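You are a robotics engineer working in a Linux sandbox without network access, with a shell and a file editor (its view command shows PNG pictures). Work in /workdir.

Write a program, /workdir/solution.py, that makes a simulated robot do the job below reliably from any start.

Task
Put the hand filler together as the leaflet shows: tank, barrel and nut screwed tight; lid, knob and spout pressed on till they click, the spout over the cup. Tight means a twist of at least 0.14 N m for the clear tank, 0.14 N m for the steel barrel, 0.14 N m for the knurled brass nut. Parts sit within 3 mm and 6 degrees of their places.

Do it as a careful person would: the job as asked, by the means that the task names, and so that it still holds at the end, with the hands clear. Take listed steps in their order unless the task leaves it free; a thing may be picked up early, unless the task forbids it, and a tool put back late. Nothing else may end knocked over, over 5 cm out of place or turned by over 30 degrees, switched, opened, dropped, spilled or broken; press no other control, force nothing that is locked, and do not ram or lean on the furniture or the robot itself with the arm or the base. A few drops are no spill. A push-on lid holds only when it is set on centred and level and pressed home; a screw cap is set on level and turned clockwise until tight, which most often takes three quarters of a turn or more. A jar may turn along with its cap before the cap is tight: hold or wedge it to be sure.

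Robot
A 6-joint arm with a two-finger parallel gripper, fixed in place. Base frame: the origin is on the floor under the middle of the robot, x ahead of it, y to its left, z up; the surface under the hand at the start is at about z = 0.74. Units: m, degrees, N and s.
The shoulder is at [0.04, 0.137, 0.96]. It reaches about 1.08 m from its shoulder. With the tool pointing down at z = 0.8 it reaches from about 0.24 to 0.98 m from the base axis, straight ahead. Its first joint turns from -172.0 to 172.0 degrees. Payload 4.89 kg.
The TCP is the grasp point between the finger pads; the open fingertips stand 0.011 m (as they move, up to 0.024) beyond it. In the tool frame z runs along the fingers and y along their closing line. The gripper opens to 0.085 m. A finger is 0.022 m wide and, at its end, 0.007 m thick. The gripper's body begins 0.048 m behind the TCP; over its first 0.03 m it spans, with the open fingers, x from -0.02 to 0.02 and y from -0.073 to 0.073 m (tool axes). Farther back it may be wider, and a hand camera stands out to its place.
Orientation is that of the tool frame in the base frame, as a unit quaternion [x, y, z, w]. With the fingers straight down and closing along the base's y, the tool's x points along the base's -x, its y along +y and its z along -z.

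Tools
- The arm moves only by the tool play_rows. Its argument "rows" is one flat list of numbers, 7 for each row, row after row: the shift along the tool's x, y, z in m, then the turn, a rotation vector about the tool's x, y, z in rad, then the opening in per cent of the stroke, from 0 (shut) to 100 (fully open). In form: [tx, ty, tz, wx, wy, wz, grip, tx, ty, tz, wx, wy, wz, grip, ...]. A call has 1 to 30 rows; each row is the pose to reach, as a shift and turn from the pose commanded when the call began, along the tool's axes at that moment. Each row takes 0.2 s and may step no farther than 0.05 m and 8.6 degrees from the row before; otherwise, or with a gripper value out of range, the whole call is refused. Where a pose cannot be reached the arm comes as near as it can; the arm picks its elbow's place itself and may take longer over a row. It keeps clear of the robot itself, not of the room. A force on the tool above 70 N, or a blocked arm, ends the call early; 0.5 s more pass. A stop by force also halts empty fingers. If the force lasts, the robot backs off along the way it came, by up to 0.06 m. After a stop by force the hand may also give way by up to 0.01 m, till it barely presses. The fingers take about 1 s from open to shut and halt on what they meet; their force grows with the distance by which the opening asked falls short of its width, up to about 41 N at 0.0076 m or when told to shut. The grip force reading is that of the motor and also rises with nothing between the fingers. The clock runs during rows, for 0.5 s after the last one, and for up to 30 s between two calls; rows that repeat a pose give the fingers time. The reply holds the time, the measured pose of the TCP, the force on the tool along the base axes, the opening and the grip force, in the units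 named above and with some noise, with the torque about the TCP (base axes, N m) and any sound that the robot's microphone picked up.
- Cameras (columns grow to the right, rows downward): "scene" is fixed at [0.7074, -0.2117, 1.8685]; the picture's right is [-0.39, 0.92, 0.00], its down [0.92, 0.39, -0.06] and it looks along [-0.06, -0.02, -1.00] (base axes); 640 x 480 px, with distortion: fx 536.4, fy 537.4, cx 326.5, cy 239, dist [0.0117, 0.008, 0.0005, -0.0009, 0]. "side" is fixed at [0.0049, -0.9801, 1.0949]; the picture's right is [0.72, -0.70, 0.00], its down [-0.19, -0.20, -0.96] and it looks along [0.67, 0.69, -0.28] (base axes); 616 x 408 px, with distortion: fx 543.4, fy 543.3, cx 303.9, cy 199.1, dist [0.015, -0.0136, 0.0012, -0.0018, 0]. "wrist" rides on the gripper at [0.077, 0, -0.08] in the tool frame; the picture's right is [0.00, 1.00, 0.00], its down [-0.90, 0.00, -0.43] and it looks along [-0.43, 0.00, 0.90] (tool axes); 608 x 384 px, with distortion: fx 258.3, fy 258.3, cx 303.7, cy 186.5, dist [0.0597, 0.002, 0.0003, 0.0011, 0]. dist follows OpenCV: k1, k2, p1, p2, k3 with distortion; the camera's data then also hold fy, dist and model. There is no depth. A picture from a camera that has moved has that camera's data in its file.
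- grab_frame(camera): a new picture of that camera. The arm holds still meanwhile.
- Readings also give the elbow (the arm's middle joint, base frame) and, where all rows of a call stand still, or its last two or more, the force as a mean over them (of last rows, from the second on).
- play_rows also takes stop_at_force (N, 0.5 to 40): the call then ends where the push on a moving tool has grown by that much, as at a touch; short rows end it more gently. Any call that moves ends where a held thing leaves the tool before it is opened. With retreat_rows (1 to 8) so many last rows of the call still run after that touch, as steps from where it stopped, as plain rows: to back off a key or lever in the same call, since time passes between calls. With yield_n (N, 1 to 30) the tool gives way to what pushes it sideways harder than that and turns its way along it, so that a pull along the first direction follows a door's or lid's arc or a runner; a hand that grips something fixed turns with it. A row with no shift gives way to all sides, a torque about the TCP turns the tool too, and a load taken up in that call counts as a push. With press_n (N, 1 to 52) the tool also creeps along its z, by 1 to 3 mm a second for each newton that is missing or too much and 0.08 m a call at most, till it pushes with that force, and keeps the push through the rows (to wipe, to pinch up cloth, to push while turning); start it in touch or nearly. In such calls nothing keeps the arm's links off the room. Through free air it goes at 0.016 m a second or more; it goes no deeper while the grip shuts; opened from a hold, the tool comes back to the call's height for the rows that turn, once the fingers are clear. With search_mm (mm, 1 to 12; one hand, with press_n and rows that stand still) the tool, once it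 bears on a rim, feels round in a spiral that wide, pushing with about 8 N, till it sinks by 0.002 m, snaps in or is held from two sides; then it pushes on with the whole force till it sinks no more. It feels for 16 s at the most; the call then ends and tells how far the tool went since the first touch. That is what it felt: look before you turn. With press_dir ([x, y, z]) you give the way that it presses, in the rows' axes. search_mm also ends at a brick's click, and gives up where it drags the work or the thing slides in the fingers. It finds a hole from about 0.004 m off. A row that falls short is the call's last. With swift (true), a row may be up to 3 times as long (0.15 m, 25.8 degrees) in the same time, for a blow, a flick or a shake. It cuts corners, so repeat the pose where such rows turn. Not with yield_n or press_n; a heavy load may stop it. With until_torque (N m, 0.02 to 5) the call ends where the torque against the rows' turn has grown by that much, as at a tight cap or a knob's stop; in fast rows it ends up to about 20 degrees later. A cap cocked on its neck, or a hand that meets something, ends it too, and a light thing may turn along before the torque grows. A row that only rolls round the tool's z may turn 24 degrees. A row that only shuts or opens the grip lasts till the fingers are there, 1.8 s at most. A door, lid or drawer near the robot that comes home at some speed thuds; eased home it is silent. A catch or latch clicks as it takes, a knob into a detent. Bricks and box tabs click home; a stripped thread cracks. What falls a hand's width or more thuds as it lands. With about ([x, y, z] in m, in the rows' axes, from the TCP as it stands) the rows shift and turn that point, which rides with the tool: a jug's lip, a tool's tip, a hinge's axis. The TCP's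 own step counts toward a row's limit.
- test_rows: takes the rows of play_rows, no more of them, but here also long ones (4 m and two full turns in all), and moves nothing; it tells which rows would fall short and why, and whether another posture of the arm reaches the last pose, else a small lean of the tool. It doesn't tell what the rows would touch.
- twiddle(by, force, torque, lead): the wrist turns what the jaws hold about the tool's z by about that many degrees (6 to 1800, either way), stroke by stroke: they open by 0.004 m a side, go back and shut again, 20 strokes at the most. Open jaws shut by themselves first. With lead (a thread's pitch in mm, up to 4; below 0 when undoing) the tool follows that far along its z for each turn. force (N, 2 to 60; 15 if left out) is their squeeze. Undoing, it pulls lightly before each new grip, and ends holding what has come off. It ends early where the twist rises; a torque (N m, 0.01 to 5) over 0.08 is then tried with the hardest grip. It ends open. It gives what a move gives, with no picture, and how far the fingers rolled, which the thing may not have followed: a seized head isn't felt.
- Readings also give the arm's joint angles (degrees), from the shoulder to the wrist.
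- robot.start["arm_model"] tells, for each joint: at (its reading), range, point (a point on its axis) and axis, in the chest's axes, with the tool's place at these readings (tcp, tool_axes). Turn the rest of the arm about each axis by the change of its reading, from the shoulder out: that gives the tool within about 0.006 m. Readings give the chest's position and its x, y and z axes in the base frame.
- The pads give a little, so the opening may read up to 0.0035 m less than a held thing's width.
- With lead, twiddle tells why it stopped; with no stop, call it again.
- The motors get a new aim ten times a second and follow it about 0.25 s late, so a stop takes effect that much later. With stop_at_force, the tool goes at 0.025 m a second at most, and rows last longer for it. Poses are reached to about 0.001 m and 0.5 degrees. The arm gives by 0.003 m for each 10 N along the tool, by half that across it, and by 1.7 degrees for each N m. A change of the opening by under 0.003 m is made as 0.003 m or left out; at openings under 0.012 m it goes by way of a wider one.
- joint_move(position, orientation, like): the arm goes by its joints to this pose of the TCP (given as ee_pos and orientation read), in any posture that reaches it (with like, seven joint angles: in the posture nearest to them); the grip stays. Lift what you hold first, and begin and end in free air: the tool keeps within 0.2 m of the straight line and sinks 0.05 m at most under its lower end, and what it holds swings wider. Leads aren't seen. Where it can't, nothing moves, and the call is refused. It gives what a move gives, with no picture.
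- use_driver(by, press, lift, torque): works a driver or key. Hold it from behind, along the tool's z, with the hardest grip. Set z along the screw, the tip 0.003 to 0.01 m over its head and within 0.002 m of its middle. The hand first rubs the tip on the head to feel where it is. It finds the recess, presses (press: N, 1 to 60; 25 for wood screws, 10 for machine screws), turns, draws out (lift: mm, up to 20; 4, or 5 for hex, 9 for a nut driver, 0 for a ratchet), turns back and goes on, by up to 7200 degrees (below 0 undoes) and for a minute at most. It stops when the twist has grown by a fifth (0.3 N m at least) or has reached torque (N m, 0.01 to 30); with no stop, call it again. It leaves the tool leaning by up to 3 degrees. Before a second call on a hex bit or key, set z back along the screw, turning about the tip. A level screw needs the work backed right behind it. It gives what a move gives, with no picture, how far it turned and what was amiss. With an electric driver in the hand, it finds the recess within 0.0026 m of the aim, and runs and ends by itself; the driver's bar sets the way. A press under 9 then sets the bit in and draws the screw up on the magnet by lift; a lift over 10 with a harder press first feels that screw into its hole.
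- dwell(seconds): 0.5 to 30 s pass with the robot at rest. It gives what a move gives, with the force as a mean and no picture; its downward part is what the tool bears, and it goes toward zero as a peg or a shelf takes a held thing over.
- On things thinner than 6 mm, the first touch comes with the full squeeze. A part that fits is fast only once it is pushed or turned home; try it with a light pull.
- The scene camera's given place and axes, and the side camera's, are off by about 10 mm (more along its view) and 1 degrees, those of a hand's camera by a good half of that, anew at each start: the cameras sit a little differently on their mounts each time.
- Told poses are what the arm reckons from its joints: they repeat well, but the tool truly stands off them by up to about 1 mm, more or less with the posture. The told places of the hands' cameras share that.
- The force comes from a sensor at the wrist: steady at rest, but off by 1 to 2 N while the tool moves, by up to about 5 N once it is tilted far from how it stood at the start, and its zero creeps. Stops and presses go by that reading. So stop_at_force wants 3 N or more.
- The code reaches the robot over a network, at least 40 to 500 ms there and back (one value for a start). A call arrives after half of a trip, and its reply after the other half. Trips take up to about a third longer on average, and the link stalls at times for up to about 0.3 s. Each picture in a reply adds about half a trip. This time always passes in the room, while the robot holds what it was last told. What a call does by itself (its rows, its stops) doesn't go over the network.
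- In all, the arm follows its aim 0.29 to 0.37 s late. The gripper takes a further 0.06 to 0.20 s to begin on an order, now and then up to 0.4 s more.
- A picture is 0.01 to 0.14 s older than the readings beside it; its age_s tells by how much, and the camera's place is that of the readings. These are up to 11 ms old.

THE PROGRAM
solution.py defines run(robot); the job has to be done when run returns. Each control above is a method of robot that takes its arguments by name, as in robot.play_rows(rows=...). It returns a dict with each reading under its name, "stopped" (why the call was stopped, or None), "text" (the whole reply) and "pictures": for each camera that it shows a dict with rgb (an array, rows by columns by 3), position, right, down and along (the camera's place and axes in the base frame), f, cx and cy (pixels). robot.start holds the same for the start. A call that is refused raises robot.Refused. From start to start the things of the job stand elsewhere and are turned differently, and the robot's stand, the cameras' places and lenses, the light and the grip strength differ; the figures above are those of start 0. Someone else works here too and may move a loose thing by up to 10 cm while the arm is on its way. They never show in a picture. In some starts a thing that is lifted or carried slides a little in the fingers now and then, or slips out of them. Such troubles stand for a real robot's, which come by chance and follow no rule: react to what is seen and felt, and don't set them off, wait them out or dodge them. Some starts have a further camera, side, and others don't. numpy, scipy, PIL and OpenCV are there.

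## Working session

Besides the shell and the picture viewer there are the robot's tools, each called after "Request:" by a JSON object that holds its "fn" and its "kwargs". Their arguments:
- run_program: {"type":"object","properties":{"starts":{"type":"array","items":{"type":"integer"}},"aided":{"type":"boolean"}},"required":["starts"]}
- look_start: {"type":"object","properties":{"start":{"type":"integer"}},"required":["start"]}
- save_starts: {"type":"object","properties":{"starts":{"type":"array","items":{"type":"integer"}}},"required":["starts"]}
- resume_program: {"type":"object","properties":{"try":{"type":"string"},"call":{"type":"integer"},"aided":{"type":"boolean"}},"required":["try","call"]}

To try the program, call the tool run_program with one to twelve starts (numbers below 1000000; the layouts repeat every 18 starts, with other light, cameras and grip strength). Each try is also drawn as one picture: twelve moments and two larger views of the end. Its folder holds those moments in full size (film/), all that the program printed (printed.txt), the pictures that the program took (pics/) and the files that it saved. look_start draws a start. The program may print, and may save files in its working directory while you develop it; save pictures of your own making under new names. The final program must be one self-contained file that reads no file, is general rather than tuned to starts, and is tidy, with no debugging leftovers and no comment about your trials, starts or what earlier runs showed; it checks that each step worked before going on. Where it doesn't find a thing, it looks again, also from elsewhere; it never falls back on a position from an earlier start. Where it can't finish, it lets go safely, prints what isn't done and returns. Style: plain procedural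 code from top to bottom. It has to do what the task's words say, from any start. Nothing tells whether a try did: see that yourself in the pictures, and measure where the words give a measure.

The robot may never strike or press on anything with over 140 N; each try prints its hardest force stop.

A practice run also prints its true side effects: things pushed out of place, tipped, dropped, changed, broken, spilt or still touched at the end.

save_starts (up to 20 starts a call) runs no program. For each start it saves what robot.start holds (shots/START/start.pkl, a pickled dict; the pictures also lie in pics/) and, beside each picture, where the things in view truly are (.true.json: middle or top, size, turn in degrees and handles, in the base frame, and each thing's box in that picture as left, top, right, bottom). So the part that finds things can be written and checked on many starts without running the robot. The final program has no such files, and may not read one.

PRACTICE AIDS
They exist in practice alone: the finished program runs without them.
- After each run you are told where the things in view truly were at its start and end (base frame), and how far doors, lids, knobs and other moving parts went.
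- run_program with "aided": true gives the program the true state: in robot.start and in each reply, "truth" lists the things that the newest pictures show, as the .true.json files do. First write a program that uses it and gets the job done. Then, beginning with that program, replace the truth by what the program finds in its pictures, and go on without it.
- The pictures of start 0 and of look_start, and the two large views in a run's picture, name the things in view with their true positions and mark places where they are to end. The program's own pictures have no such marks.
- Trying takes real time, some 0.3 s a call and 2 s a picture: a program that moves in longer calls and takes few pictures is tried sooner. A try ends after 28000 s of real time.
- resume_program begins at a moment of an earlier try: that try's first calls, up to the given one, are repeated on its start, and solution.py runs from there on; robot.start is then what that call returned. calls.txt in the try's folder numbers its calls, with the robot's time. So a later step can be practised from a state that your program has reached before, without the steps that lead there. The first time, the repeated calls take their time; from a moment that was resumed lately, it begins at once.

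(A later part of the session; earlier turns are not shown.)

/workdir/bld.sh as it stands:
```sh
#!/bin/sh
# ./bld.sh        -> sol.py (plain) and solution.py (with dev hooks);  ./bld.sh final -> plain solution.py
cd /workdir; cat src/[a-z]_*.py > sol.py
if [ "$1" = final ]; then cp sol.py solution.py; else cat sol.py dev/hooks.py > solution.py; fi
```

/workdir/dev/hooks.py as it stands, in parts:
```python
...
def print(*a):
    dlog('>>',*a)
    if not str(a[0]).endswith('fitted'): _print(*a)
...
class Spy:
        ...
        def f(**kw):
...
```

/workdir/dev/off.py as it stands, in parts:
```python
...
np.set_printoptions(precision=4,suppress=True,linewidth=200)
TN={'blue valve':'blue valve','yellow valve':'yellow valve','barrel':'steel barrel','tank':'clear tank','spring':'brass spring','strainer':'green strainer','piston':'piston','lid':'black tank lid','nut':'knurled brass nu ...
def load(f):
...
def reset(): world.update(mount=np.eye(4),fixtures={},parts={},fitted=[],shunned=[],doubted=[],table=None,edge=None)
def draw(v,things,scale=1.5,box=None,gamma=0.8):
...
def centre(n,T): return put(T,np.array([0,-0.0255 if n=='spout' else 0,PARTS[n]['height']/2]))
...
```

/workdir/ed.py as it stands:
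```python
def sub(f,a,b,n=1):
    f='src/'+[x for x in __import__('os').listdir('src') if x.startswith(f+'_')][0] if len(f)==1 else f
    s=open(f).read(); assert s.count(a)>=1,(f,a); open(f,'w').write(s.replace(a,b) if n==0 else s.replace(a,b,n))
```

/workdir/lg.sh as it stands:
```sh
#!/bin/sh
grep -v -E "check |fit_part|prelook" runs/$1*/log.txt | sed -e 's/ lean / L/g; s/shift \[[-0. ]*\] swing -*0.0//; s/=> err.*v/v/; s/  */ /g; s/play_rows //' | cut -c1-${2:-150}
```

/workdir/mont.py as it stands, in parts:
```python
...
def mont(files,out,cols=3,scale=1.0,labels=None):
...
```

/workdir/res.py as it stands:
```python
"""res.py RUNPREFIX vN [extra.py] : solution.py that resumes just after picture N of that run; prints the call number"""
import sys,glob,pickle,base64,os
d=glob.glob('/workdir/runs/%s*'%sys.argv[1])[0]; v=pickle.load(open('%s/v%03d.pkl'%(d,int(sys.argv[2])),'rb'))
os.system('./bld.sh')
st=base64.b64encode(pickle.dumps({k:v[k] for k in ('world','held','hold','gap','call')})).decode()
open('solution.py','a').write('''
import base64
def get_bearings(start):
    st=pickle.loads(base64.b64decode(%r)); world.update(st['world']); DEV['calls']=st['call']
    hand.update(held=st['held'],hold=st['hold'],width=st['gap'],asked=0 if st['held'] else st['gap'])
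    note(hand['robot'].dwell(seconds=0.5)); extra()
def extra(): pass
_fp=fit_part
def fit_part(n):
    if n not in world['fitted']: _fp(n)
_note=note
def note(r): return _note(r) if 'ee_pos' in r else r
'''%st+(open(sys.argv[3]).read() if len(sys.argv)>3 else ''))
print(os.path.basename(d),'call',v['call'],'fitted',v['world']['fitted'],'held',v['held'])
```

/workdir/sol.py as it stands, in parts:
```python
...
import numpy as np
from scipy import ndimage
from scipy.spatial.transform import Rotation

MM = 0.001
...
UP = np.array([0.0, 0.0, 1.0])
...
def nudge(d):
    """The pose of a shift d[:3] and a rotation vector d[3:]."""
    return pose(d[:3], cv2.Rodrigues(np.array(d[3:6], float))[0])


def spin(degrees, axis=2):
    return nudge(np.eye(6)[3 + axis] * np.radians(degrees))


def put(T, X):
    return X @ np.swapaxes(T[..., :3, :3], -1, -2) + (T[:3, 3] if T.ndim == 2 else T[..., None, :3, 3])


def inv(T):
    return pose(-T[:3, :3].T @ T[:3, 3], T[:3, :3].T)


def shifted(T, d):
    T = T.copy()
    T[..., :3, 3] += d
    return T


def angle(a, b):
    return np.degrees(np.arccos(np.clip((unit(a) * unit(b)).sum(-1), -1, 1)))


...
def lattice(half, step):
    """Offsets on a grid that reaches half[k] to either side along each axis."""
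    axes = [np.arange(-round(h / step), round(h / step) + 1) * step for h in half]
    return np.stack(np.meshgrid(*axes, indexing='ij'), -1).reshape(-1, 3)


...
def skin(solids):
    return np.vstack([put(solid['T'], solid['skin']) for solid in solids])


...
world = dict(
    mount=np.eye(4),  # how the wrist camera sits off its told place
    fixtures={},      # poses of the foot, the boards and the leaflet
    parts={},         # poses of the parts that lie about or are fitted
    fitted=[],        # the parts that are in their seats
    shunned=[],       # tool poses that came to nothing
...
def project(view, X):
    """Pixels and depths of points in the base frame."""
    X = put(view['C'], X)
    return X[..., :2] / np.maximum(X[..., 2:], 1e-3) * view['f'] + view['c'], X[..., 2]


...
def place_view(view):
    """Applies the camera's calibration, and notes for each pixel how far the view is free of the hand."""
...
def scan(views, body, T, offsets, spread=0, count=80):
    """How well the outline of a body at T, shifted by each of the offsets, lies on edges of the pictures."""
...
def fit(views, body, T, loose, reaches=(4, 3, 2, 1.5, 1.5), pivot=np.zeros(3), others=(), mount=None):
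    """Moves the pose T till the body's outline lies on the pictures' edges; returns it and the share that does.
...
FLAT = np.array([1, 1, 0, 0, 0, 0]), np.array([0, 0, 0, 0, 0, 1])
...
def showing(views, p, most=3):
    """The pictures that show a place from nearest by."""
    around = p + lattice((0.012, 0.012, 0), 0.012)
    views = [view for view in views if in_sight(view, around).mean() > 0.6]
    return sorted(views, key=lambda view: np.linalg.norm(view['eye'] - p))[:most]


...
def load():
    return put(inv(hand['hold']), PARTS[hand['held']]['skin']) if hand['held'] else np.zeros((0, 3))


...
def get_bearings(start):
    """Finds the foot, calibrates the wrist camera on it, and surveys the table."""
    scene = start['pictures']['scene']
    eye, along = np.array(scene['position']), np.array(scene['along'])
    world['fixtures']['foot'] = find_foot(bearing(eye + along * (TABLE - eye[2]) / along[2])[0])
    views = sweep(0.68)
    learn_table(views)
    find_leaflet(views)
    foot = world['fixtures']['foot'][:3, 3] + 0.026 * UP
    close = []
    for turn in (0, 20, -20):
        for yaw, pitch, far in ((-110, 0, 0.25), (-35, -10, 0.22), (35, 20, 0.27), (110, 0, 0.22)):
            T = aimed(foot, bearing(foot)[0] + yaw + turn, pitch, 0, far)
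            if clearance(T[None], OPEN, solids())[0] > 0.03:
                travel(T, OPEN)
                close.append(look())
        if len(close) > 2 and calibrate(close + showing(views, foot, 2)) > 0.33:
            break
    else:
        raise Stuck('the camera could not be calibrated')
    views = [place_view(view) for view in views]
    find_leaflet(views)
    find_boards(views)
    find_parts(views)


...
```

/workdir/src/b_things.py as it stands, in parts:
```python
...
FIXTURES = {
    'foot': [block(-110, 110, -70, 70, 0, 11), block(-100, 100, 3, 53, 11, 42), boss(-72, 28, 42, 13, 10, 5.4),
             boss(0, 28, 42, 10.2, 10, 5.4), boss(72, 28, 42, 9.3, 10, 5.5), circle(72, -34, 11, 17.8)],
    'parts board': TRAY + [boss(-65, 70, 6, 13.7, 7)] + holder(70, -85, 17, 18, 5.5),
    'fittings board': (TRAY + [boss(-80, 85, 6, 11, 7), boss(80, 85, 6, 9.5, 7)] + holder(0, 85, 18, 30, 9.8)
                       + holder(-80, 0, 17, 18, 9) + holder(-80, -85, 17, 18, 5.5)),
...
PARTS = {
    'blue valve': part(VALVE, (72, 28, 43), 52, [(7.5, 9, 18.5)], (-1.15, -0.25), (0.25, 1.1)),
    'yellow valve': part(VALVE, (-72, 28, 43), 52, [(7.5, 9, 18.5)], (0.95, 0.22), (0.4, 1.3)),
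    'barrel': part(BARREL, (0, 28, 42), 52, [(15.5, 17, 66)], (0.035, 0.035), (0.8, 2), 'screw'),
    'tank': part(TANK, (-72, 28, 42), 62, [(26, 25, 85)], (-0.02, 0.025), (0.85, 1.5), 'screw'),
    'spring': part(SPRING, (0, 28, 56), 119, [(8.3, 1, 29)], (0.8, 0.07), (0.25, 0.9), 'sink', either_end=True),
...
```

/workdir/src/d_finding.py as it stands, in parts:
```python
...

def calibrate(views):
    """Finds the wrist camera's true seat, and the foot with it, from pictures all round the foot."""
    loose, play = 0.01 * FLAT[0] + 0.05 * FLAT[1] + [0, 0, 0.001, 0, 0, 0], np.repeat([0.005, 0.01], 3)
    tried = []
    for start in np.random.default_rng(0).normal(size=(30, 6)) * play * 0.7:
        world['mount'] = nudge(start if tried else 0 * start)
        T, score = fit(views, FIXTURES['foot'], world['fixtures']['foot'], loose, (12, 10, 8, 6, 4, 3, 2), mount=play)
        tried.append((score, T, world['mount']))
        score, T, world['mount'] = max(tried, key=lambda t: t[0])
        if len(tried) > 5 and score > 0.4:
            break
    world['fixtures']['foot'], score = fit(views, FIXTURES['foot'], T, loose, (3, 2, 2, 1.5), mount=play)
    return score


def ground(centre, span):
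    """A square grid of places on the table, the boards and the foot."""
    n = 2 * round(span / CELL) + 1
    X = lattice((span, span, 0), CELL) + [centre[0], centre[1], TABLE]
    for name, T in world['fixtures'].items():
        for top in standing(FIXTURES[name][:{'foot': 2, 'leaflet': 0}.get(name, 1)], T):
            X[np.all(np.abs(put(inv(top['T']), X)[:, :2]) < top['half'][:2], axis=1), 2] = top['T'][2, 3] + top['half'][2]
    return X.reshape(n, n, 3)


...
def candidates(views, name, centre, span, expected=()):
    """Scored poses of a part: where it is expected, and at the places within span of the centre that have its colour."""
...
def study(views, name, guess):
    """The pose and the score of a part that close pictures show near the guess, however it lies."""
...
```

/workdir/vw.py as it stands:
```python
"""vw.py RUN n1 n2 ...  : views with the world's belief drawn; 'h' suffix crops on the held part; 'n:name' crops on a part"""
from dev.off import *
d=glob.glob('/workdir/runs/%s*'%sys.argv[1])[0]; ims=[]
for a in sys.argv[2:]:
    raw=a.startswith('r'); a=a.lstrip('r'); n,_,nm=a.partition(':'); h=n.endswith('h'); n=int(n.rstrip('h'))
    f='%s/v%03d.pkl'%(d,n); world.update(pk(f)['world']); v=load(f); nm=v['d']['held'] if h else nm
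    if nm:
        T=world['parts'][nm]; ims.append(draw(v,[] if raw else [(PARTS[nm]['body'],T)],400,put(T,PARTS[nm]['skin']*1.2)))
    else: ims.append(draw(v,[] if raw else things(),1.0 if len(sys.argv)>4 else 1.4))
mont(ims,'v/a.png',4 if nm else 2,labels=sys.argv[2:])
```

```bash
cd /workdir && python vw.py 027_start112 r11 r12 r13 r14 && cp v/a.png v/b.png; cat > t25.py <<'E'
from dev.off import *
d=glob.glob('runs/027_start112')[0]
w=pk(d+'/v016.pkl')['world']; print(w['mount'][:3,3]*1000,np.degrees(cv2.Rodrigues(w['mount'][:3,:3])[0].ravel()))
world.update(w)
vs=[load(d+'/v%03d.pkl'%n) for n in (11,12,13,14)]
mont([draw(v,[(FIXTURES['foot'],world['fixtures']['foot'])],1.4) for v in vs],'v/a.png',2)
world.update(pk(d+'/v014.pkl')['world'])
sv=[load(d+'/v%03d.pkl'%n) for n in range(3,11)]; foot=world['fixtures']['foot'][:3,3]+0.026*UP
views=[load(d+'/v%03d.pkl'%n) for n in (11,12,13,14)]+showing(sv,foot,2)
tr=vs[0]['truth']['filler foot']
loose, play = 0.01 * FLAT[0] + 0.05 * FLAT[1] + [0, 0, 0.001, 0, 0, 0], np.repeat([0.005, 0.01], 3)
for start in np.random.default_rng(0).normal(size=(60, 6)) * play * 0.9:
    world['mount']=nudge(start)
    T, score = fit(views, FIXTURES['foot'], world['fixtures']['foot'], loose, (12, 10, 8, 6, 4, 3, 2), mount=play)
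    print('%.2f'%score,(world['mount'][:3,3]*1000).round(1),np.degrees(cv2.Rodrigues(world['mount'][:3,:3])[0].ravel()).round(2),((T[:3,3]-[*tr['centre'][:2],.74])*1000).round(1))
E
OMP_NUM_THREADS=1 timeout 560 python t25.py | sort -r | head -24
```

```text
[-1.6269 -7.4427 -2.1656] [-0.0405  0.1486  0.2068]
0.51 [ 2.2 -6.9 -1.3] [ 0.39 -0.26  0.2 ] [-0.4  0.4 -0.4]
0.51 [ 2.2 -6.5 -1.4] [ 0.46 -0.26  0.14] [-0.4  0.4 -0.6]
0.51 [ 2.  -6.8 -1.3] [ 0.41 -0.2   0.26] [-0.4  0.4 -0.4]
0.46 [ 2.5 -5.4 -1.9] [ 0.59 -0.34  0.14] [-0.4  0.7 -1. ]
0.38 [ 0.1 -6.8 -1.6] [ 0.22 -0.06  0.27] [ 0.7  1.2 -1.2]
0.37 [ 2.3 -5.9 -1.5] [ 0.41 -0.17  0.21] [-0.6  1.5 -0.6]
0.32 [ 0.5 -4.1  0.2] [ 0.37  0.34 -0.05] [-2.3  3.7 -0.2]
0.32 [ 0.3 -4.8  0.5] [0.28 0.37 0.07] [-2.1  3.4 -0.1]
0.31 [-0.7 -4.7  1.2] [0.16 0.63 0.  ] [-2.6  4.4  0.4]
0.30 [-4.7 -8.5 -2. ] [-0.44  0.44  0.18] [ 3.1  3.3 -1.8]
0.30 [-4.4 -8.7 -1.8] [-0.47  0.34 -0.03] [ 3.2  3.3 -1.6]
0.30 [ 8.7 -6.  -0.1] [-0.38 -0.86  0.81] [ 0.4  6.1 -1. ]
0.29 [-2.6  2.7  0.6] [ 1.07 -0.18  0.49] [4.9 3.  0.2]
0.29 [ 8.9 -5.1  0.7] [-0.41 -1.08  0.87] [ 2.   6.5 -0.6]
0.29 [ 8.5 -0.2  1.6] [-0.17 -1.51  1.19] [ 6.4  8.1 -0.7]
0.29 [ 8.1 -1.4  3.2] [-0.39 -1.44  1.36] [6.6 7.9 0. ]
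0.29 [ 7.8 -1.7  1.3] [-0.2  -1.17  1.16] [ 4.7  7.4 -0.6]
0.29 [ 7.6 -4.5  0.9] [-0.37 -0.87  1.13] [ 2.4  6.6 -0.4]
0.29 [ 7.5 -0.3 -0.6] [ 0.15 -1.06  0.91] [ 3.6  7.4 -1.1]
0.29 [ 7.4 -2.6  1.6] [-0.32 -1.04  1.37] [ 4.5  7.2 -0.3]
0.29 [ 7.4 -1.3  0.6] [-0.12 -1.08  1.23] [ 4.5  7.5 -0.7]
0.29 [ 7.3 -3.5  0.2] [-0.   -0.92  0.78] [ 2.   5.6 -0.8]
0.29 [ 6.9 -4.2  3.2] [-0.43 -0.87  0.73] [2.1 6.9 0.3]
```

View /workdir/v/a.png

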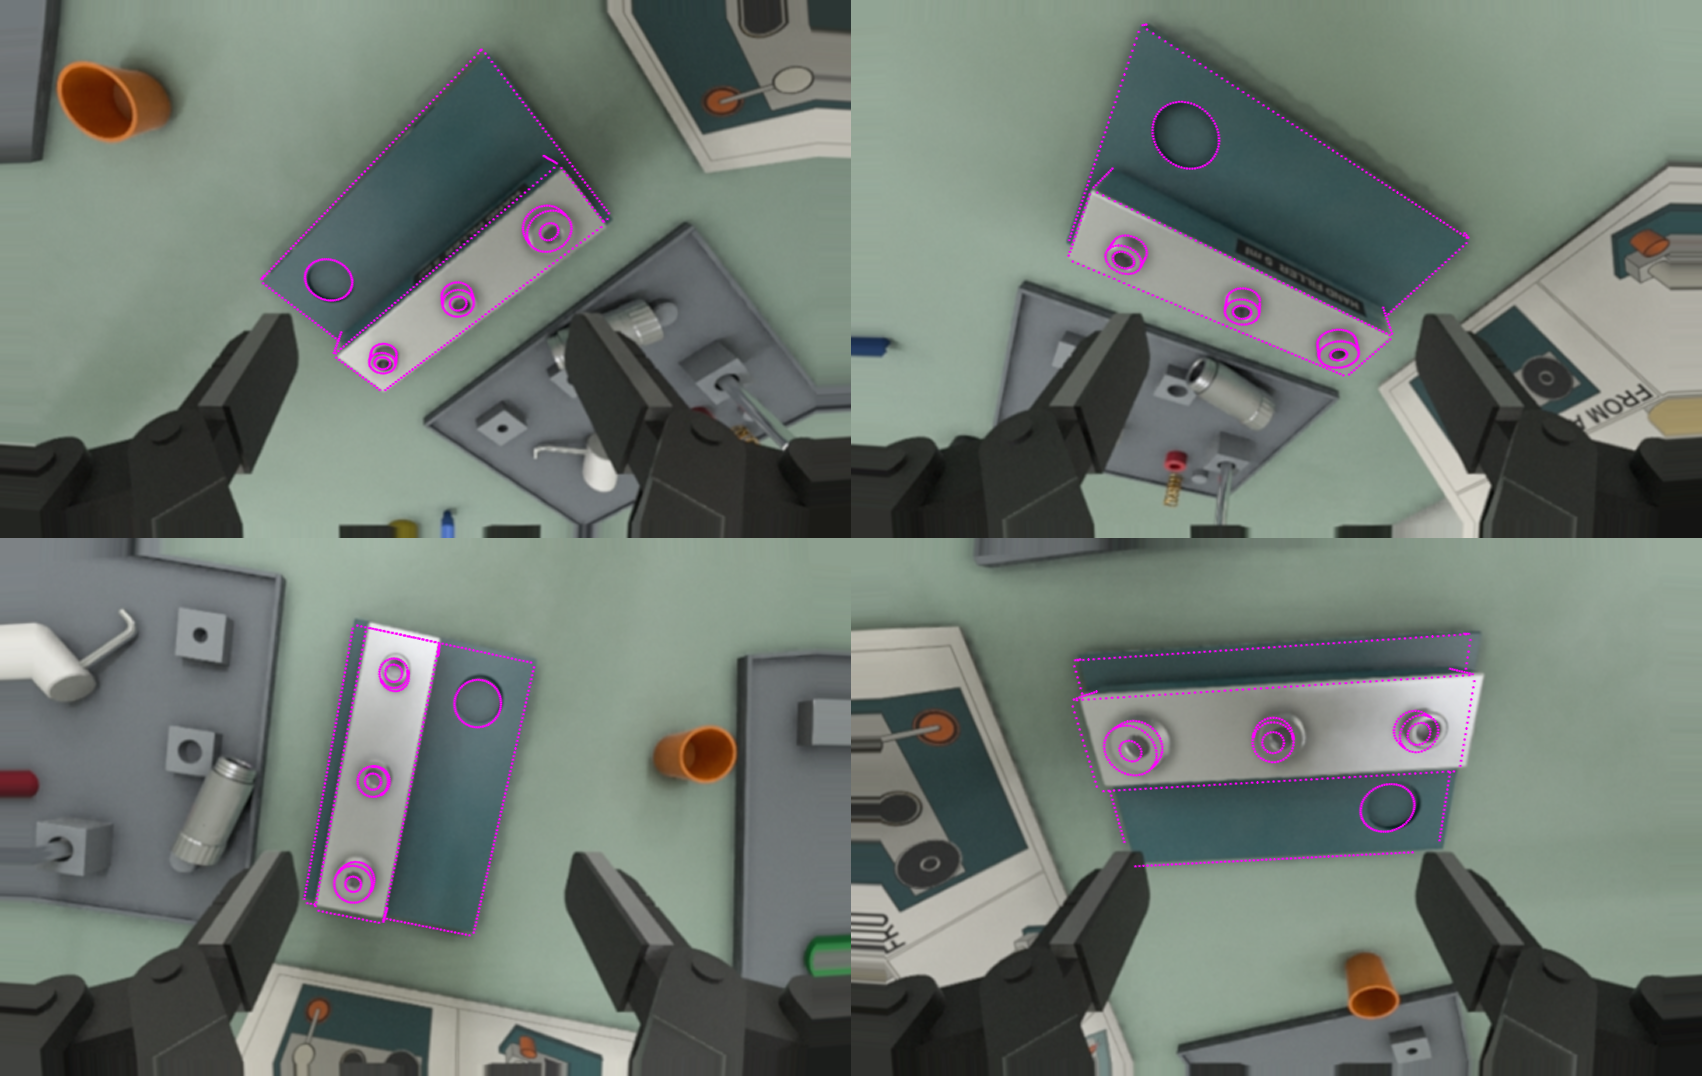

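```bash
cd /workdir && cat > x_.py <<'E'
from ed import sub
s=open('src/d_finding.py').read(); a=s.index('def calibrate'); b=s.index('def ground(')
s=s[:a]+'''def foot_in(view):
    """The pose and the score of the foot as one picture alone shows it, near where it is expected."""
    offsets, fits = lattice((0.024, 0.024, 0), 0.003), []
    for yaw in (-1.5, 0, 1.5):
        T = world['fixtures']['foot'] @ spin(yaw)
        T = shifted(T, offsets[scan([view], FIXTURES['foot'], T, offsets, 2).argmax()])
        fits.append(fit([view], FIXTURES['foot'], T, np.repeat([0.005, 0.02], 3), (6, 5, 4, 3, 2, 1.5, 1.5)))
    return max(fits, key=lambda f: f[1])


def calibrate(views):
    """Finds the wrist camera's true seat, and the foot with it, from pictures all round the foot.

    Returns whether the pictures agree with each other."""
    loose, play = 0.01 * FLAT[0] + 0.05 * FLAT[1] + [0, 0, 0.001, 0, 0, 0], np.repeat([0.005, 0.01], 3)
    corners = skin(FIXTURES['foot'][:2])

    def state(x):
        return world['fixtures']['foot'] @ nudge(x[:6] * loose), nudge(x[6:] * play)

    def misses(x):
        T, mount = state(x)
        shown = [project(dict(view, C=mount @ inv(view['told'])), put(T, corners))[0] for view in views]
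        return np.r_[x, (np.array(shown) - seen).ravel()]

    for _ in range(2):
        alone = [foot_in(place_view(view)) for view in views]
        seen = np.array([project(view, put(T, corners))[0] for view, (T, score) in zip(views, alone)])
        T, world['mount'] = state(least_squares(misses, np.zeros(12), loss='soft_l1').x)
        world['fixtures']['foot'], together = fit(views, FIXTURES['foot'], T, loose, (4, 3, 2, 2, 1.5), mount=play)
    DBG.append((together, [round(s, 2) for T, s in alone]))
    return together > max(0.3, 0.75 * np.mean([score for T, score in alone]))


DBG = []
'''+s[b:]
open('src/d_finding.py','w').write(s)
sub('a','from scipy import ndimage\n','from scipy import ndimage\nfrom scipy.optimize import least_squares\n')
sub('g',"calibrate(close + showing(views, foot, 2)) > 0.33:","calibrate(close + showing(views, foot, 2)):")
E
python x_.py; ./bld.sh; cat > t25.py <<'E'
from dev.off import *
for d in sorted(glob.glob('runs/02[0-9]_*'))[int(sys.argv[1])::2]:
    fs=sorted(glob.glob(d+'/v0[0-2]*.pkl'))
    ws=[pk(f)['world'] for f in fs]
    cl=[k for k,w in enumerate(ws) if w['table'] is not None and not w['parts']]
    if len(cl)<3 or not pk(fs[0])['truth']: continue
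    reset(); world.update(ws[cl[-1]]); foot=world['fixtures']['foot'][:3,3]+0.026*UP
    views=[load(fs[k]) for k in cl]+showing([load(f) for f in fs[cl[0]-8:cl[0]]],foot,2)
    tr=views[0]['truth']['filler foot']; t0=time.time(); ok=calibrate(views); T=world['fixtures']['foot']
    old=ws[cl[-1]+1]['mount']; D=inv(old)@world['mount']
    print(d[5:],ok,'%.2f %.2f'%(DBG[-1][0],DBG[-1][0]/np.mean(DBG[-1][1])),np.array(DBG[-1][1]),((T[:3,3]-[*tr['centre'][:2],.74])*1000).round(1),'vs old',(D[:3,3]*1000).round(1),'%.0fs'%(time.time()-t0),flush=True)
E
export OMP_NUM_THREADS=1; (timeout 560 python t25.py 0 > o_a.txt 2>&1 &  timeout 560 python t25.py 1 > o_b.txt 2>&1; wait); cat o_a.txt o_b.txt
```

```text
022_start10 True 0.57 0.97 [0.65 0.6  0.58 0.44 0.65 0.6 ] [0.7 0.1 0.3] vs old [-0.  -0.2  0.2] 3s
026_start109 True 0.51 0.96 [0.6  0.53 0.57 0.4  0.55 0.56] [ 0.5 -0.  -0.9] vs old [ 0.   0.7 -0.8] 3s
026_start111 True 0.56 0.95 [0.64 0.57 0.6  0.48 0.6  0.63] [-0.4 -0.2 -0.1] vs old [-0.1  0.3 -0.3] 3s
026_start115 True 0.47 0.97 [0.55 0.52 0.52 0.34 0.47 0.51] [ 0.2  0.1 -0.8] vs old [ 0.   0.7 -0.6] 3s
026_start121 True 0.50 0.96 [0.52 0.47 0.53 0.5  0.54 0.54] [ 0.3  0.  -0.3] vs old [-0.1  0.2 -0.3] 2s
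027_start116 True 0.56 0.95 [0.58 0.48 0.61 0.61 0.59 0.66] [-0.6 -0.9  0.4] vs old [ 0.   0.4 -0.3] 4s
027_start119 True 0.55 0.97 [0.53 0.48 0.59 0.57 0.63 0.59] [-0.5  0.2 -0.3] vs old [ 0.  -0.   0.1] 4s
027_start123 True 0.48 0.97 [0.52 0.39 0.54 0.52 0.49 0.54] [-0.7 -1.  -1.3] vs old [ 0.1  0.4 -0.8] 3s
027_start125 True 0.55 0.95 [0.63 0.56 0.6  0.49 0.52 0.63] [ 0.6 -0.1 -0.5] vs old [-0.   0.1 -0.1] 3s
022_start5 True 0.48 0.94 [0.5  0.39 0.55 0.6  0.48 0.57] [ 0.  -0.5 -1.2] vs old [-0.1  1.2 -1. ] 3s
026_start108 True 0.55 0.93 [0.57 0.57 0.58 0.59 0.59 0.65] [-0.6 -0.3  0.3] vs old [ 0.   0.2 -0.1] 3s
026_start110 True 0.51 0.96 [0.55 0.56 0.5  0.5  0.56 0.51] [-0.4 -0.1 -0.4] vs old [ 0.   0.3 -0.3] 3s
026_start114 True 0.57 0.95 [0.66 0.61 0.6  0.48 0.6  0.63] [0.6 0.4 0.5] vs old [ 0.   0.1 -0. ] 4s
026_start120 True 0.54 0.95 [0.56 0.55 0.58 0.57 0.53 0.58] [ 0.7 -0.1  0.1] vs old [-0.   0.1 -0.1] 3s
027_start112 True 0.51 0.94 [0.53 0.45 0.58 0.59 0.51 0.58] [-0.5  0.4 -1.1] vs old [3.8 1.2 0.2] 3s
027_start117 True 0.52 0.97 [0.6  0.55 0.55 0.44 0.49 0.6 ] [ 0.4 -0.6 -0.3] vs old [ 0.   0.1 -0.1] 4s
027_start122 True 0.53 0.96 [0.55 0.44 0.59 0.59 0.58 0.56] [-0.1 -0.7  0.9] vs old [-0.  -0.4  0.4] 3s
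027_start124 True 0.55 0.94 [0.57 0.47 0.6  0.61 0.59 0.63] [-0.1  0.1 -0.6] vs old [ 0.1  0.9 -0.8] 4s
```

```bash
cd /workdir && cat > x_.py <<'E'
from ed import sub
sub('d',"loose, play = 0.01 * FLAT[0] + 0.05 * FLAT[1] + [0, 0, 0.001, 0, 0, 0], np.repeat([0.005, 0.01], 3)\n    corners","loose, play = 0.01 * FLAT[0] + 0.05 * FLAT[1], np.repeat([0.005, 0.01], 3)\n    corners")
E
python x_.py; ./bld.sh; export OMP_NUM_THREADS=1; (timeout 560 python t25.py 0 > o_a.txt 2>&1 &  timeout 560 python t25.py 1 > o_b.txt 2>&1; wait); cat o_a.txt o_b.txt; grep -h "lower -> left" runs/027_start1{16,17,19,22,23,24}/log.txt | head -0
```

```text
022_start10 True 0.57 0.97 [0.65 0.6  0.58 0.44 0.65 0.6 ] [ 0.8  0.1 -0. ] vs old [ 0.   0.1 -0.1] 4s
026_start109 True 0.52 0.97 [0.6  0.53 0.57 0.4  0.55 0.56] [ 0.5 -0.1  0. ] vs old [ 0.  -0.1  0. ] 3s
026_start111 True 0.56 0.95 [0.64 0.57 0.6  0.47 0.6  0.63] [-0.4 -0.2  0. ] vs old [-0.1  0.2 -0.2] 2s
026_start115 True 0.47 0.98 [0.55 0.52 0.51 0.34 0.47 0.51] [ 0.2  0.1 -0. ] vs old [ 0.  -0.1  0.1] 3s
026_start121 True 0.50 0.96 [0.52 0.47 0.53 0.5  0.54 0.54] [0.4 0.  0. ] vs old [ 0.   0.1 -0.1] 4s
027_start116 True 0.56 0.95 [0.58 0.48 0.61 0.61 0.59 0.66] [-0.6 -0.9  0. ] vs old [ 0.1  0.7 -0.6] 4s
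027_start119 True 0.55 0.97 [0.53 0.48 0.59 0.57 0.63 0.59] [-0.5  0.2 -0. ] vs old [ 0.1 -0.3  0.3] 3s
027_start123 True 0.48 0.96 [0.52 0.4  0.54 0.52 0.49 0.54] [-0.6 -1.   0. ] vs old [ 0.1 -0.4  0.6] 4s
027_start125 True 0.54 0.96 [0.63 0.56 0.6  0.49 0.51 0.63] [ 0.6 -0.2 -0. ] vs old [ 0.  -0.3  0.4] 3s
022_start5 True 0.48 0.94 [0.49 0.39 0.55 0.6  0.48 0.57] [ 0.1 -0.4  0. ] vs old [ 0.   0.1 -0. ] 3s
026_start108 True 0.55 0.93 [0.57 0.57 0.58 0.59 0.59 0.64] [-0.6 -0.3  0. ] vs old [ 0.   0.5 -0.4] 2s
026_start110 True 0.51 0.97 [0.55 0.55 0.5  0.49 0.56 0.51] [-0.4 -0.1 -0. ] vs old [ 0.  -0.2  0.1] 3s
026_start114 True 0.56 0.94 [0.66 0.61 0.6  0.49 0.6  0.63] [0.6 0.4 0. ] vs old [ 0.   0.5 -0.5] 3s
026_start120 True 0.54 0.95 [0.56 0.55 0.58 0.57 0.53 0.58] [ 0.7 -0.1  0. ] vs old [-0.   0.2 -0.2] 3s
027_start112 True 0.51 0.95 [0.53 0.45 0.57 0.59 0.51 0.58] [-0.4  0.4  0. ] vs old [3.7 0.2 1.1] 3s
027_start117 True 0.52 0.97 [0.6  0.55 0.55 0.44 0.49 0.6 ] [ 0.4 -0.6 -0. ] vs old [-0.  -0.1  0.2] 3s
027_start122 True 0.53 0.96 [0.55 0.44 0.58 0.59 0.58 0.56] [-0.1 -0.7  0. ] vs old [-0.   0.4 -0.3] 3s
027_start124 True 0.55 0.95 [0.56 0.47 0.6  0.61 0.59 0.63] [-0.1  0.1  0. ] vs old [ 0.1  0.3 -0.3] 3s
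```

```bash
cd /workdir && ./lg.sh 027_start125 150 | awk '/cup: fitted/{f=1} f' | head -90; echo; ./lg.sh 027_start112 150 | awk '/strainer: fitted/{f=1} f' | head -50
```

```text
 415 1139 >> cup: fitted
 419 1148 study -> spout 0.53 err [-0.5 -0.4 1.5] L90/90 v108 
 419 1148 plan_fitting -> None 
 419 1148 plan_standing -> merit 10.5 slant 90 tilt 0>0 side 7.5 tipz 17.4 r 0.89 tgt L90 
 425 1162 pick -> gap 28.8 F [-0.4 0.1 -1.1] 
 426 1165 ~ stopped in row 14: the held thing left the tool F [0. 0.1 0. ] gap 0.0 
 426 1165 >> spout: the spout left the fingers
 430 1172 study -> spout 0.17 err [-10.2 -1.6 7. ] L92/97 v111 
 430 1172 study -> spout 0.55 err [ 0. -0.4 0.6] L98/97 v111 
 430 1172 plan_fitting -> None 
 430 1172 plan_standing -> merit 9.8 slant 90 tilt 8>2 side 7.5 tipz 17.4 r 0.76 tgt L90 
 436 1190 pick -> gap 29.2 F [-0.1 0.2 -0.6] 
 439 1197 ~ stopped in row 3: touch F [-0.1 0.4 0.8] gap 28.8 
 439 1197 lower -> left 12.8 F [-0.1 0.4 0.8] 
 445 1207 study -> spout 0.61 err [ 0.6 -0.2 1.2] L90/90 v114 
 445 1207 plan_fitting -> None 
 445 1207 plan_standing -> merit -7.0 slant 55 tilt 35>55 side 7.5 tipz 14.3 r 0.56 tgt L0 
 451 1221 pick -> gap 29.2 F [ 0.5 0.5 -0.8] 
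 455 1232 ~ stopped in row 7: touch F [0.9 0.4 2. ] gap 29.2 
 455 1232 lower -> left 6.4 F [0.9 0.4 2. ] 
 462 1249 study -> spout 0.52 err [-0.4 0.3 0.3] L0/0 v117 
 462 1249 plan_fitting -> merit 12.4 slant 0 tilt 0>0 side 7.5 tipz 18.2 r 0.56 tgt L0 
 468 1263 pick -> gap 29.2 F [ 0.2 0.2 -0.8] 
 469 1267 ~ stopped in row 12: the held thing left the tool ['heard: thud'] F [-0.1 0.3 0.1] gap 0.0 
 469 1267 >> spout: the spout left the fingers
 473 1275 study -> spout 0.07 err [ 15.7 -1.7 -11.7] L90/0 v120 
 473 1275 study -> spout 0.41 err [ 0.1 -2.8 0.4] L0/0 v120 
 473 1275 plan_fitting -> merit 10.8 slant 0 tilt 0>0 side 7.5 tipz 18.2 r 0.56 tgt L0 
 479 1289 pick -> gap 30.0 F [ 0.1 0.2 -0.7] 
 483 1300 aim_at_seat -> hold err [2.7 0.6 0.1] L0/0 v122 
 484 1304 ~ stopped in row 14: touch F [-0.2 0.4 0.7] gap 30.0 
 484 1304 lower -> left 5.4 F [-0.2 0.4 0.7] 
 492 1314 ~ ['heard: snap'] F [-4.2 2.6 18.3] gap 30.0 
 494 1316 press_home -> True F [-1.9 1. 7.7] 
 501 1331 study -> spout 0.36 err [-1.9 -0.1 -0.8] L0/0 v124 
 501 1331 locate -> off seat [ 0.3 0.2 -0. ] 
 501 1331 plan_fitting -> merit 12.7 slant 0 tilt 0>0 side 7.5 tipz 21.2 r 0.71 tgt L0 
 507 1344 ~ ['heard: pop'] F [-0.2 0.5 -0.6] gap 29.2 
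 507 1344 pick -> gap 29.2 F [-0.2 0.5 -0.6] 
 510 1346 aim_at_seat -> hold err [-1.2 -1.1 17.7] L0/1 v126 
 511 1348 ~ stopped in row 5: touch F [0.4 0.5 0.5] gap 29.2 
 511 1348 lower -> left 23.0 F [0.4 0.5 0.5] 
 512 1350 ~ F [0. 0.4 2.8] gap 29.2 z 846.4
 513 1368 ~ F [ -2.6 -11.1 8.4] gap 28.8 [-0.0026, 0.0034, -0.0011] z 845.0
 514 1369 ~ stopped in row 3: touch F [0. 0.1 2.5] gap 28.8 
 514 1369 lower -> left 22.5 F [0. 0.1 2.5] 
 515 1371 ~ F [-0.4 0.2 4.6] gap 28.8 z 845.6
 517 1374 >> spout: the spout did not go into its seat
 519 1382 ~ stopped in row 10: the held thing left the tool ['heard: thud, thud'] F [ 0. -0.1 -0.1] gap 0.0 
 519 1382 >> spout: the spout left the fingers
 523 1390 study -> spout 0.00 err [-261.9 19.7 37.2] L90/90 v128 
 523 1390 study -> spout 0.01 err [-364. -110.4 12.2] L0/90 v128 
 523 1390 study -> spout 0.00 err [-424.6 -113.4 12.6] L180/90 v128 
 523 1390 survey (0,)
 539 1416 find_fixture -> parts board 0.50 err [-0. 1. 0.] 
 539 1416 find_fixture -> fittings board 0.56 (7s)
 539 1416 find_parts -> spout:3 (10s)
 543 1447 study -> spout 0.52 err [ 0.7 -0.4 0.7] L91/90 v138 
 543 1447 plan_fitting -> None 
 543 1447 plan_standing -> merit 0.1 slant 90 tilt 1>61 side 7.5 tipz 20.2 r 0.78 tgt L30 
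 549 1459 pick -> gap 29.2 F [-0.3 0. -0.6] 
 552 1468 ~ stopped in row 7: touch F [0.6 0.3 2. ] gap 29.2 
 552 1468 lower -> left 5.4 F [0.6 0.3 2. ] 
 559 1484 study -> spout 0.49 err [-0.1 0.4 1.1] L0/0 v141 
 559 1484 plan_fitting -> merit 10.6 slant 0 tilt 0>0 side 7.5 tipz 18.2 r 0.57 tgt L0 
 565 1495 pick -> gap 29.2 F [-0.3 0. -0.6] 
 569 1507 aim_at_seat -> hold err [ 0.2 -0.2 0.3] L0/0 v143 
 570 1510 ~ stopped in row 11: touch F [-0.4 0.2 -0.5] gap 29.2 
 570 1510 lower -> left 10.7 F [-0.4 0.2 -0.5] 
 571 1512 ~ F [-0.9 0.5 4.9] gap 29.2 z 825.2
 577 1520 ~ ['heard: snap'] F [-4.9 0. 15.1] gap 29.2 
 579 1522 press_home -> True F [-4.4 -0.9 9.1] 
 587 1537 study -> spout 0.44 err [ 0.9 0.1 -1. ] L0/0 v145 
 587 1537 locate -> off seat [ 0.1 -0.2 -0.3] 
 587 1537 >> spout: fitted
 588 1541 >> END calls 588 clock 1541.3 cpu 196 fitted 13

 308 974 >> strainer: fitted
 312 990 study -> ring 0.36 err [ 2.1 1.1 -4.4] L0/0 v83 
 312 990 study -> piston 0.27 err [-1.8 6. 5.9] L0/0 v83 
 312 990 study -> piston 0.35 err [-2.4 6.5 -6.1] L1/0 v83 
 312 990 study -> piston 0.18 err [ -8.1 -77.2 -4.6] L1/0 v83 
 312 990 plan_fitting -> merit 14.2 slant 0 tilt 1>0 side 7.5 tipz 54.2 r 0.87 tgt L0 
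 318 1014 pick -> gap 12.0 F [-1.1 0.8 -0.6] 
 322 1022 aim_at_seat -> hold err [-3.8 4.8 -6.8] L0/1 v85 
 323 1024 ~ stopped in row 7: touch F [-0.8 1.3 1.6] gap 12.0 
 323 1024 lower -> left 30.0 F [-0.8 1.3 1.6] 
 324 1027 ~ F [-1. 1.2 3.4] gap 12.0 z 931.3
 325 1034 ~ stopped in row 10: it sank and bears again, or is held from two sides F [-0.5 0.6 2.6] gap 12.0 [-0.0027, 0.0006, -0.0329] z 898.1
 332 1047 study -> piston 0.19 err [ 1.4 3.9 -0.1] L0/0 v87 
 332 1047 study -> piston 0.20 err [ 89.5 -93.3 -115.5] L92/0 v87 
 332 1047 study -> piston 0.26 err [ -73.2 -130.2 -81.5] L2/0 v87 
 336 1062 study -> piston 0.10 err [ -72.9 -129.8 -81.3] L2/0 v89 
 336 1062 study -> piston 0.22 err [ -51.9 -215.5 -83.2] L178/0 v89 
 336 1062 study -> piston 0.18 err [ -93.7 -101.6 -119.6] L88/0 v89 
 340 1077 study -> spout 0.39 err [3.4 1. 1. ] L89/90 v91 
 340 1077 study -> piston 0.16 err [ -57.6 -213.6 -88.2] L102/0 v91 
 340 1077 study -> piston 0.21 err [ 10.1 -154.9 -82.6] L180/0 v91 
 340 1077 study -> piston 0.15 err [ -80.3 -202.6 -82.7] L1/0 v91 
 340 1077 survey (0,)
 356 1111 find_fixture -> parts board 0.47 err [0.5 2.8 0. ] 
 356 1111 find_fixture -> fittings board 0.48 
 356 1111 find_parts -> cup:2 lid:3 ring:2 nut:2 knob:4 spout:2 piston:7 (18s)
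 361 1150 study -> piston 0.18 err [-132.7 309.7 -116.3] L90/0 v101 
 361 1150 study -> piston 0.23 err [-270.7 340. -118.6] L93/0 v101 
 361 1150 study -> piston 0.17 err [-125.9 308.6 -118.9] L87/0 v101 
 365 1168 study -> piston 0.00 err [-264.6 339.9 -112.6] L90/0 v103 
 365 1168 study -> piston 0.24 err [-232.2 453.6 -86.6] L178/0 v103 
 365 1168 study -> piston 0.20 err [-143.1 318.4 -115.8] L90/0 v103 
 370 1186 study -> piston 0.01 err [-229.5 455.9 -93.1] L133/0 v105 
 370 1186 study -> piston 0.24 err [ -94.3 304. -112.9] L91/0 v105 
 370 1186 study -> piston 0.31 err [-221.5 324.5 -87. ] L1/0 v105 
 374 1199 study -> piston 0.01 err [-221.6 330.6 -90.3] L149/0 v107 
 374 1199 study -> piston 0.35 err [-327.9 208.9 -85.6] L2/0 v107 
 374 1199 study -> piston 0.32 err [-330.8 203.8 -85.4] L1/0 v107 
 378 1211 study -> piston 0.01 err [-331.6 218. -84.9] L134/0 v109 
 378 1211 study -> piston 0.07 err [-404.1 283.4 -90.6] L133/0 v109 
 378 1211 study -> piston 0.07 err [-404.1 283.4 -90.6] L133/0 v109 
 382 1227 study -> piston 0.13 err [ 2.9 -141.1 -80.4] L2/0 v111 
 382 1227 study -> piston 0.30 err [ 35.2 -294.6 -84.8] L30/0 v111 
 382 1227 study -> piston 0.21 err [ 118.9 -246.1 -115.3] L90/0 v111 
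 386 1242 study -> ring 0.41 err [ 2.8 -0.7 -3.7] L1/0 v113 
 386 1242 study -> piston 0.11 err [ 44.6 -288.2 -88.7] L30/0 v113 
 386 1242 study -> piston 0.19 err [ 89.7 -339.9 -116.8] L91/0 v113 
 386 1242 study -> piston 0.15 err [ 79.1 -349. -114.7] L88/0 v113 
 390 1256 study -> ring 0.28 err [ 3.5 1. -1.3] L179/0 v115 
 390 1256 study -> piston 0.22 err [ 95.6 -349.6 -122.5] L91/0 v115 
```

```bash
cd /workdir && cat > x_.py <<'E'
from ed import sub
sub('d',"    DBG.append((together, [round(s, 2) for T, s in alone]))\n","")
sub('d',"\n\nDBG = []\n","")
sub('d',"together > max(0.3, 0.75 * np.mean","together > max(0.3, 0.85 * np.mean")
E
python x_.py; sed -n '/^def calibrate/,/^def ground/p' src/d_finding.py | tail -8; ./bld.sh; cat t22.py t22r.py par.sh; python vw.py 027_start112 87:piston r87:piston 101:piston 103:piston 105:piston 107:piston 109:piston 113:piston
```

```text
    for _ in range(2):
        alone = [foot_in(place_view(view)) for view in views]
        seen = np.array([project(view, put(T, corners))[0] for view, (T, score) in zip(views, alone)])
        T, world['mount'] = state(least_squares(misses, np.zeros(12), loss='soft_l1').x)
        world['fixtures']['foot'], together = fit(views, FIXTURES['foot'], T, loose, (4, 3, 2, 2, 1.5), mount=play)
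    return together > max(0.3, 0.85 * np.mean([score for T, score in alone]))
def ground(centre, span):
"""true and false study scores on close looks of runs: t22.py part nparts contrast-json runs..."""
from dev.off import *
import re,json
k,n=int(sys.argv[1]),int(sys.argv[2]); C=json.loads(sys.argv[3]); out=[]
for nm,c in C.items():
    for s in PARTS[nm]['body']: s['contrast']=c
dirs=[d for r in sys.argv[4:] for d in sorted(glob.glob('runs/%s*'%r))]
rng=np.random.default_rng(0)
for d in dirs[k::n]:
    seen=set()
    for l in open(d+'/log.txt'):
        m=re.search(r'study -> ([a-z ]+) \d.* v(\d+)',l)
        if not m or (m[1],m[2]) in seen or len(seen)>45: continue
        seen.add((m[1],m[2])); name,v=m[1],int(m[2]); world.update(pk(d+'/v%03d.pkl'%v)['world'])
        vs=[load(d+'/v%03d.pkl'%j) for j in (v-1,v)]; tr={**vs[0]['truth'],**vs[1]['truth']}
        if name not in world['parts']: continue
        G=world['parts'][name]; t=tr.get(TN[name]); p=put(G,PARTS[name]['middle'])
        T,s=study(vs,name,G); e=np.linalg.norm(centre(name,T)-t['centre'])*1000 if t else 999
        lean=angle(T[:3,2],UP); dl=abs(lean-t['tilt']) if t else 0
        if PARTS[name]['either_end']: dl=min(dl,abs(180-lean-t['tilt'])) if t else 0
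        e0=np.linalg.norm(centre(name,G)-t['centre'])*1000 if t else 999
        out.append(('T' if e0<15 else 'F',name,s,e,dl,d[5:],v))
        if len(seen)%3==0:
            for other in ('barrel','tank','spout','piston',rng.choice(['knob','lid','spring','nut','yellow valve'])):
                if other==name or (TN[other] in tr and np.linalg.norm(np.array(tr[TN[other]]['centre'])-p)<0.25) or other in world['fitted']: continue
                f=[study(vs,other,T)[1] for T,_ in candidates(vs,other,p,0.12)[:1] if np.linalg.norm(T[:3,3]-p)<0.2]
                out.append(('F',other,max(f+[0]),999,0,d[5:],v))
pickle.dump(out,open('sc%d.pkl'%k,'wb'))
from dev.off import *
O=pk('sc0.pkl')+pk('sc1.pkl')
for n in PARTS:
    t=sorted(o[2] for o in O if o[:2]==('T',n)); f=sorted(o[2] for o in O if o[:2]==('F',n))
    print('%-12s true n=%d'%(n,len(t)),np.round(t[:4],2),'med %.2f'%np.median(t),'| false n=%d'%len(f),np.round(f[-4:],2))
print([o[1:] for o in O if o[0]=='T' and (o[3]>3.5 or o[4]>5)])
print([(o[1],round(o[2],2))+o[5:] for o in O if o[0]=='F' and o[2]>0.2])
#!/bin/sh
s=$1; shift; export OMP_NUM_THREADS=1; python $s 0 2 "$@" & python $s 1 2 "$@"; wait
```

View /workdir/v/a.png

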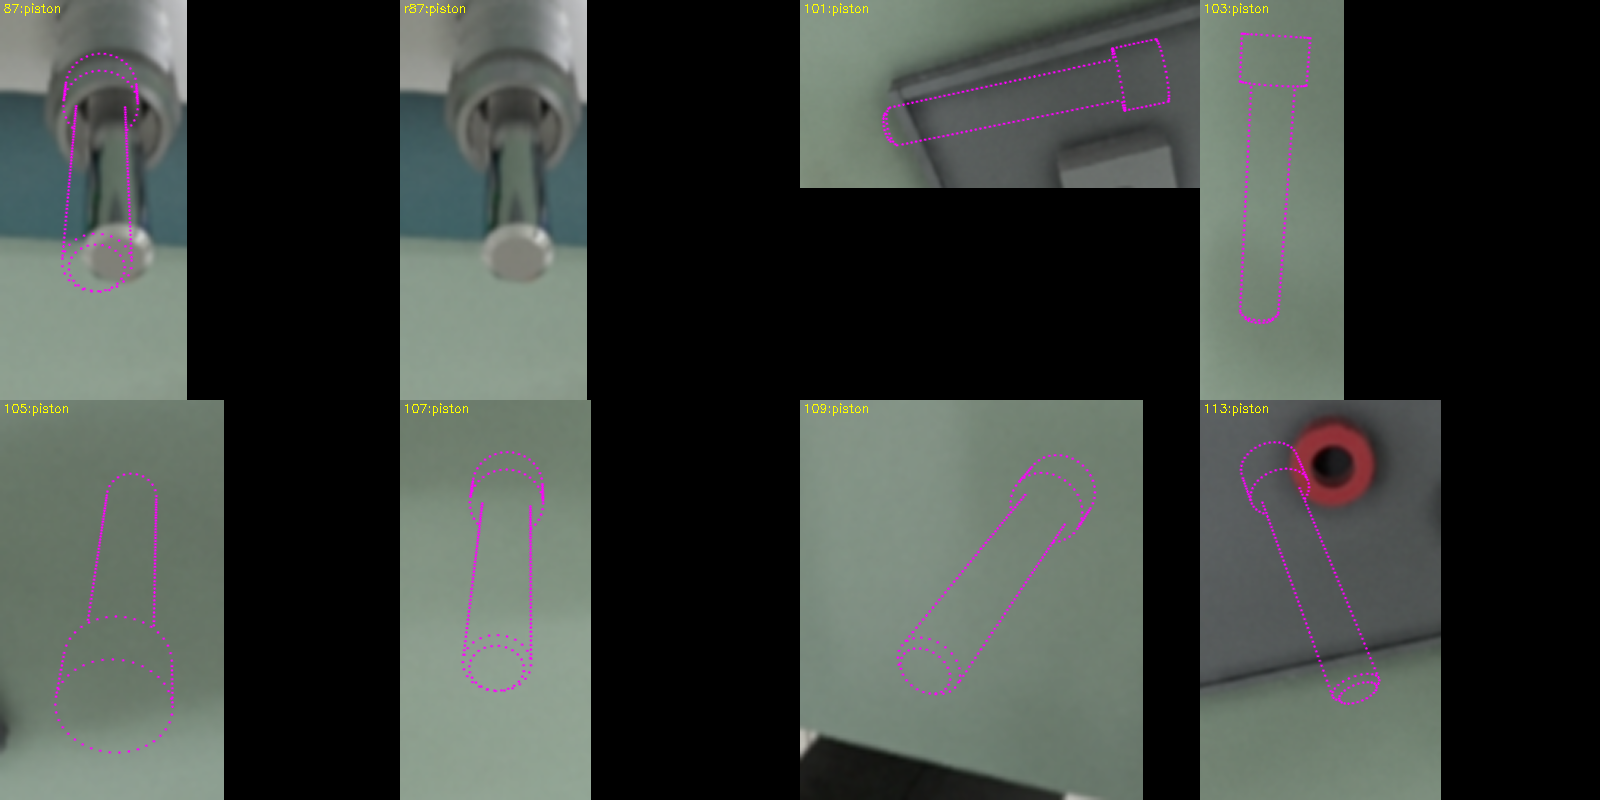

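```bash
cd /workdir && python - <<'E'
s=open('src/d_finding.py').read().replace("for T, score in alone]))\ndef ground","for T, score in alone]))\n\n\ndef ground"); open('src/d_finding.py','w').write(s)
E
./bld.sh; cat > t26.py <<'E'
"""dataset of true and false fits on close looks"""
from dev.off import *
import re
k,n=int(sys.argv[1]),int(sys.argv[2]); out=[]
dirs=[d for r in sys.argv[3:] for d in sorted(glob.glob('runs/%s*'%r)) if 'start112' not in d]
rng=np.random.default_rng(k)
for d in dirs[k::n]:
    seen=set()
    for l in open(d+'/log.txt'):
        m=re.search(r'study -> ([a-z ]+) \d.* v(\d+)',l)
        if not m or (m[1],m[2]) in seen or len(seen)>45: continue
        seen.add((m[1],m[2])); name,v=m[1],int(m[2]); world.update(pk(d+'/v%03d.pkl'%v)['world'])
        vs=[load(d+'/v%03d.pkl'%j) for j in (v-1,v)]; tr={**vs[0]['truth'],**vs[1]['truth']}
        if name not in world['parts']: continue
        G=world['parts'][name]; t=tr.get(TN[name]); p=put(G,PARTS[name]['middle'])
        T,s=study(vs,name,G); e=np.linalg.norm(centre(name,T)-t['centre'])*1000 if t else 999
        lean=angle(T[:3,2],UP); dl=abs(lean-t['tilt']) if t else 0
        if PARTS[name]['either_end']: dl=min(dl,abs(180-lean-t['tilt'])) if t else 0
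        out.append(dict(true=e<3.5 and dl<6,name=name,s=s,e=e,dl=dl,d=d,v=v,T=T,main=True))
        if len(seen)%3==0:
            for other in ('barrel','tank','spout','piston',rng.choice(['knob','lid','spring','nut','yellow valve'])):
                if other==name or (TN[other] in tr and np.linalg.norm(np.array(tr[TN[other]]['centre'])-p)<0.25): continue
                keep=dict(world['parts']),list(world['fitted'])
                if other in world['fitted']: continue
                for T,_ in candidates(vs,other,p,0.12)[:1]:
                    T,s=study(vs,other,T)
                    if s>0.1: out.append(dict(true=False,name=other,s=s,e=999,dl=0,d=d,v=v,T=T,main=False))
    pickle.dump(out,open('sc%d.pkl'%k,'wb'))
E
nohup ./par.sh t26.py 026 027 > o1.txt 2>&1 &
python res.py 027_start125 124 x.py 2>&1 | tail -1; cat x.py
```

```text
027_start125 call 501 fitted ['blue valve', 'yellow valve', 'barrel', 'tank', 'spring', 'strainer', 'piston', 'lid', 'nut', 'ring', 'knob', 'cup'] held None
def extra():
    name='strainer'; P=PARTS[name]
    A=world['parts'][name]=hand['tool']@inv(hand['hold'])
    goal=seat_of(name)@pose(R=(inv(seat_of(name))@A)[:3,:3])@hand['hold']
    def rep(tag,r=None): print(tag,(hand['tool'][:3,3]-goal[:3,3])*1000,'turn',np.degrees(Rotation.from_matrix(hand['tool'][:3,:3]@goal[:3,:3].T).as_rotvec()),'F',hand['force'],r and (r['stopped'] or '')[:60],r and r['clock'])
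    for aside,kw in (((0,0),dict(press_n=4,yield_n=1.5)),((0,-1.5),dict(press_n=4,yield_n=1.5)),((0,1.5),dict(press_n=4,yield_n=1.5)),((0,4),dict(press_n=4,yield_n=1.5)),((3,1),dict(press_n=6,yield_n=1)),((-3,1),dict(press_n=6,yield_n=1))):
        g=shifted(goal,np.array([*aside,0])*MM)
        straight(shifted(hand['tool'],UP*(g[2,3]+0.068-hand['tool'][2,3])),0.005); straight(shifted(g,UP*0.066)); lower(shifted(g,UP*0.04)); rep('%s touch'%(aside,))
        r=play([hand['tool']]*12,**kw); rep('   yield',r)
    raise Stuck('test')
def recover(): pass
```

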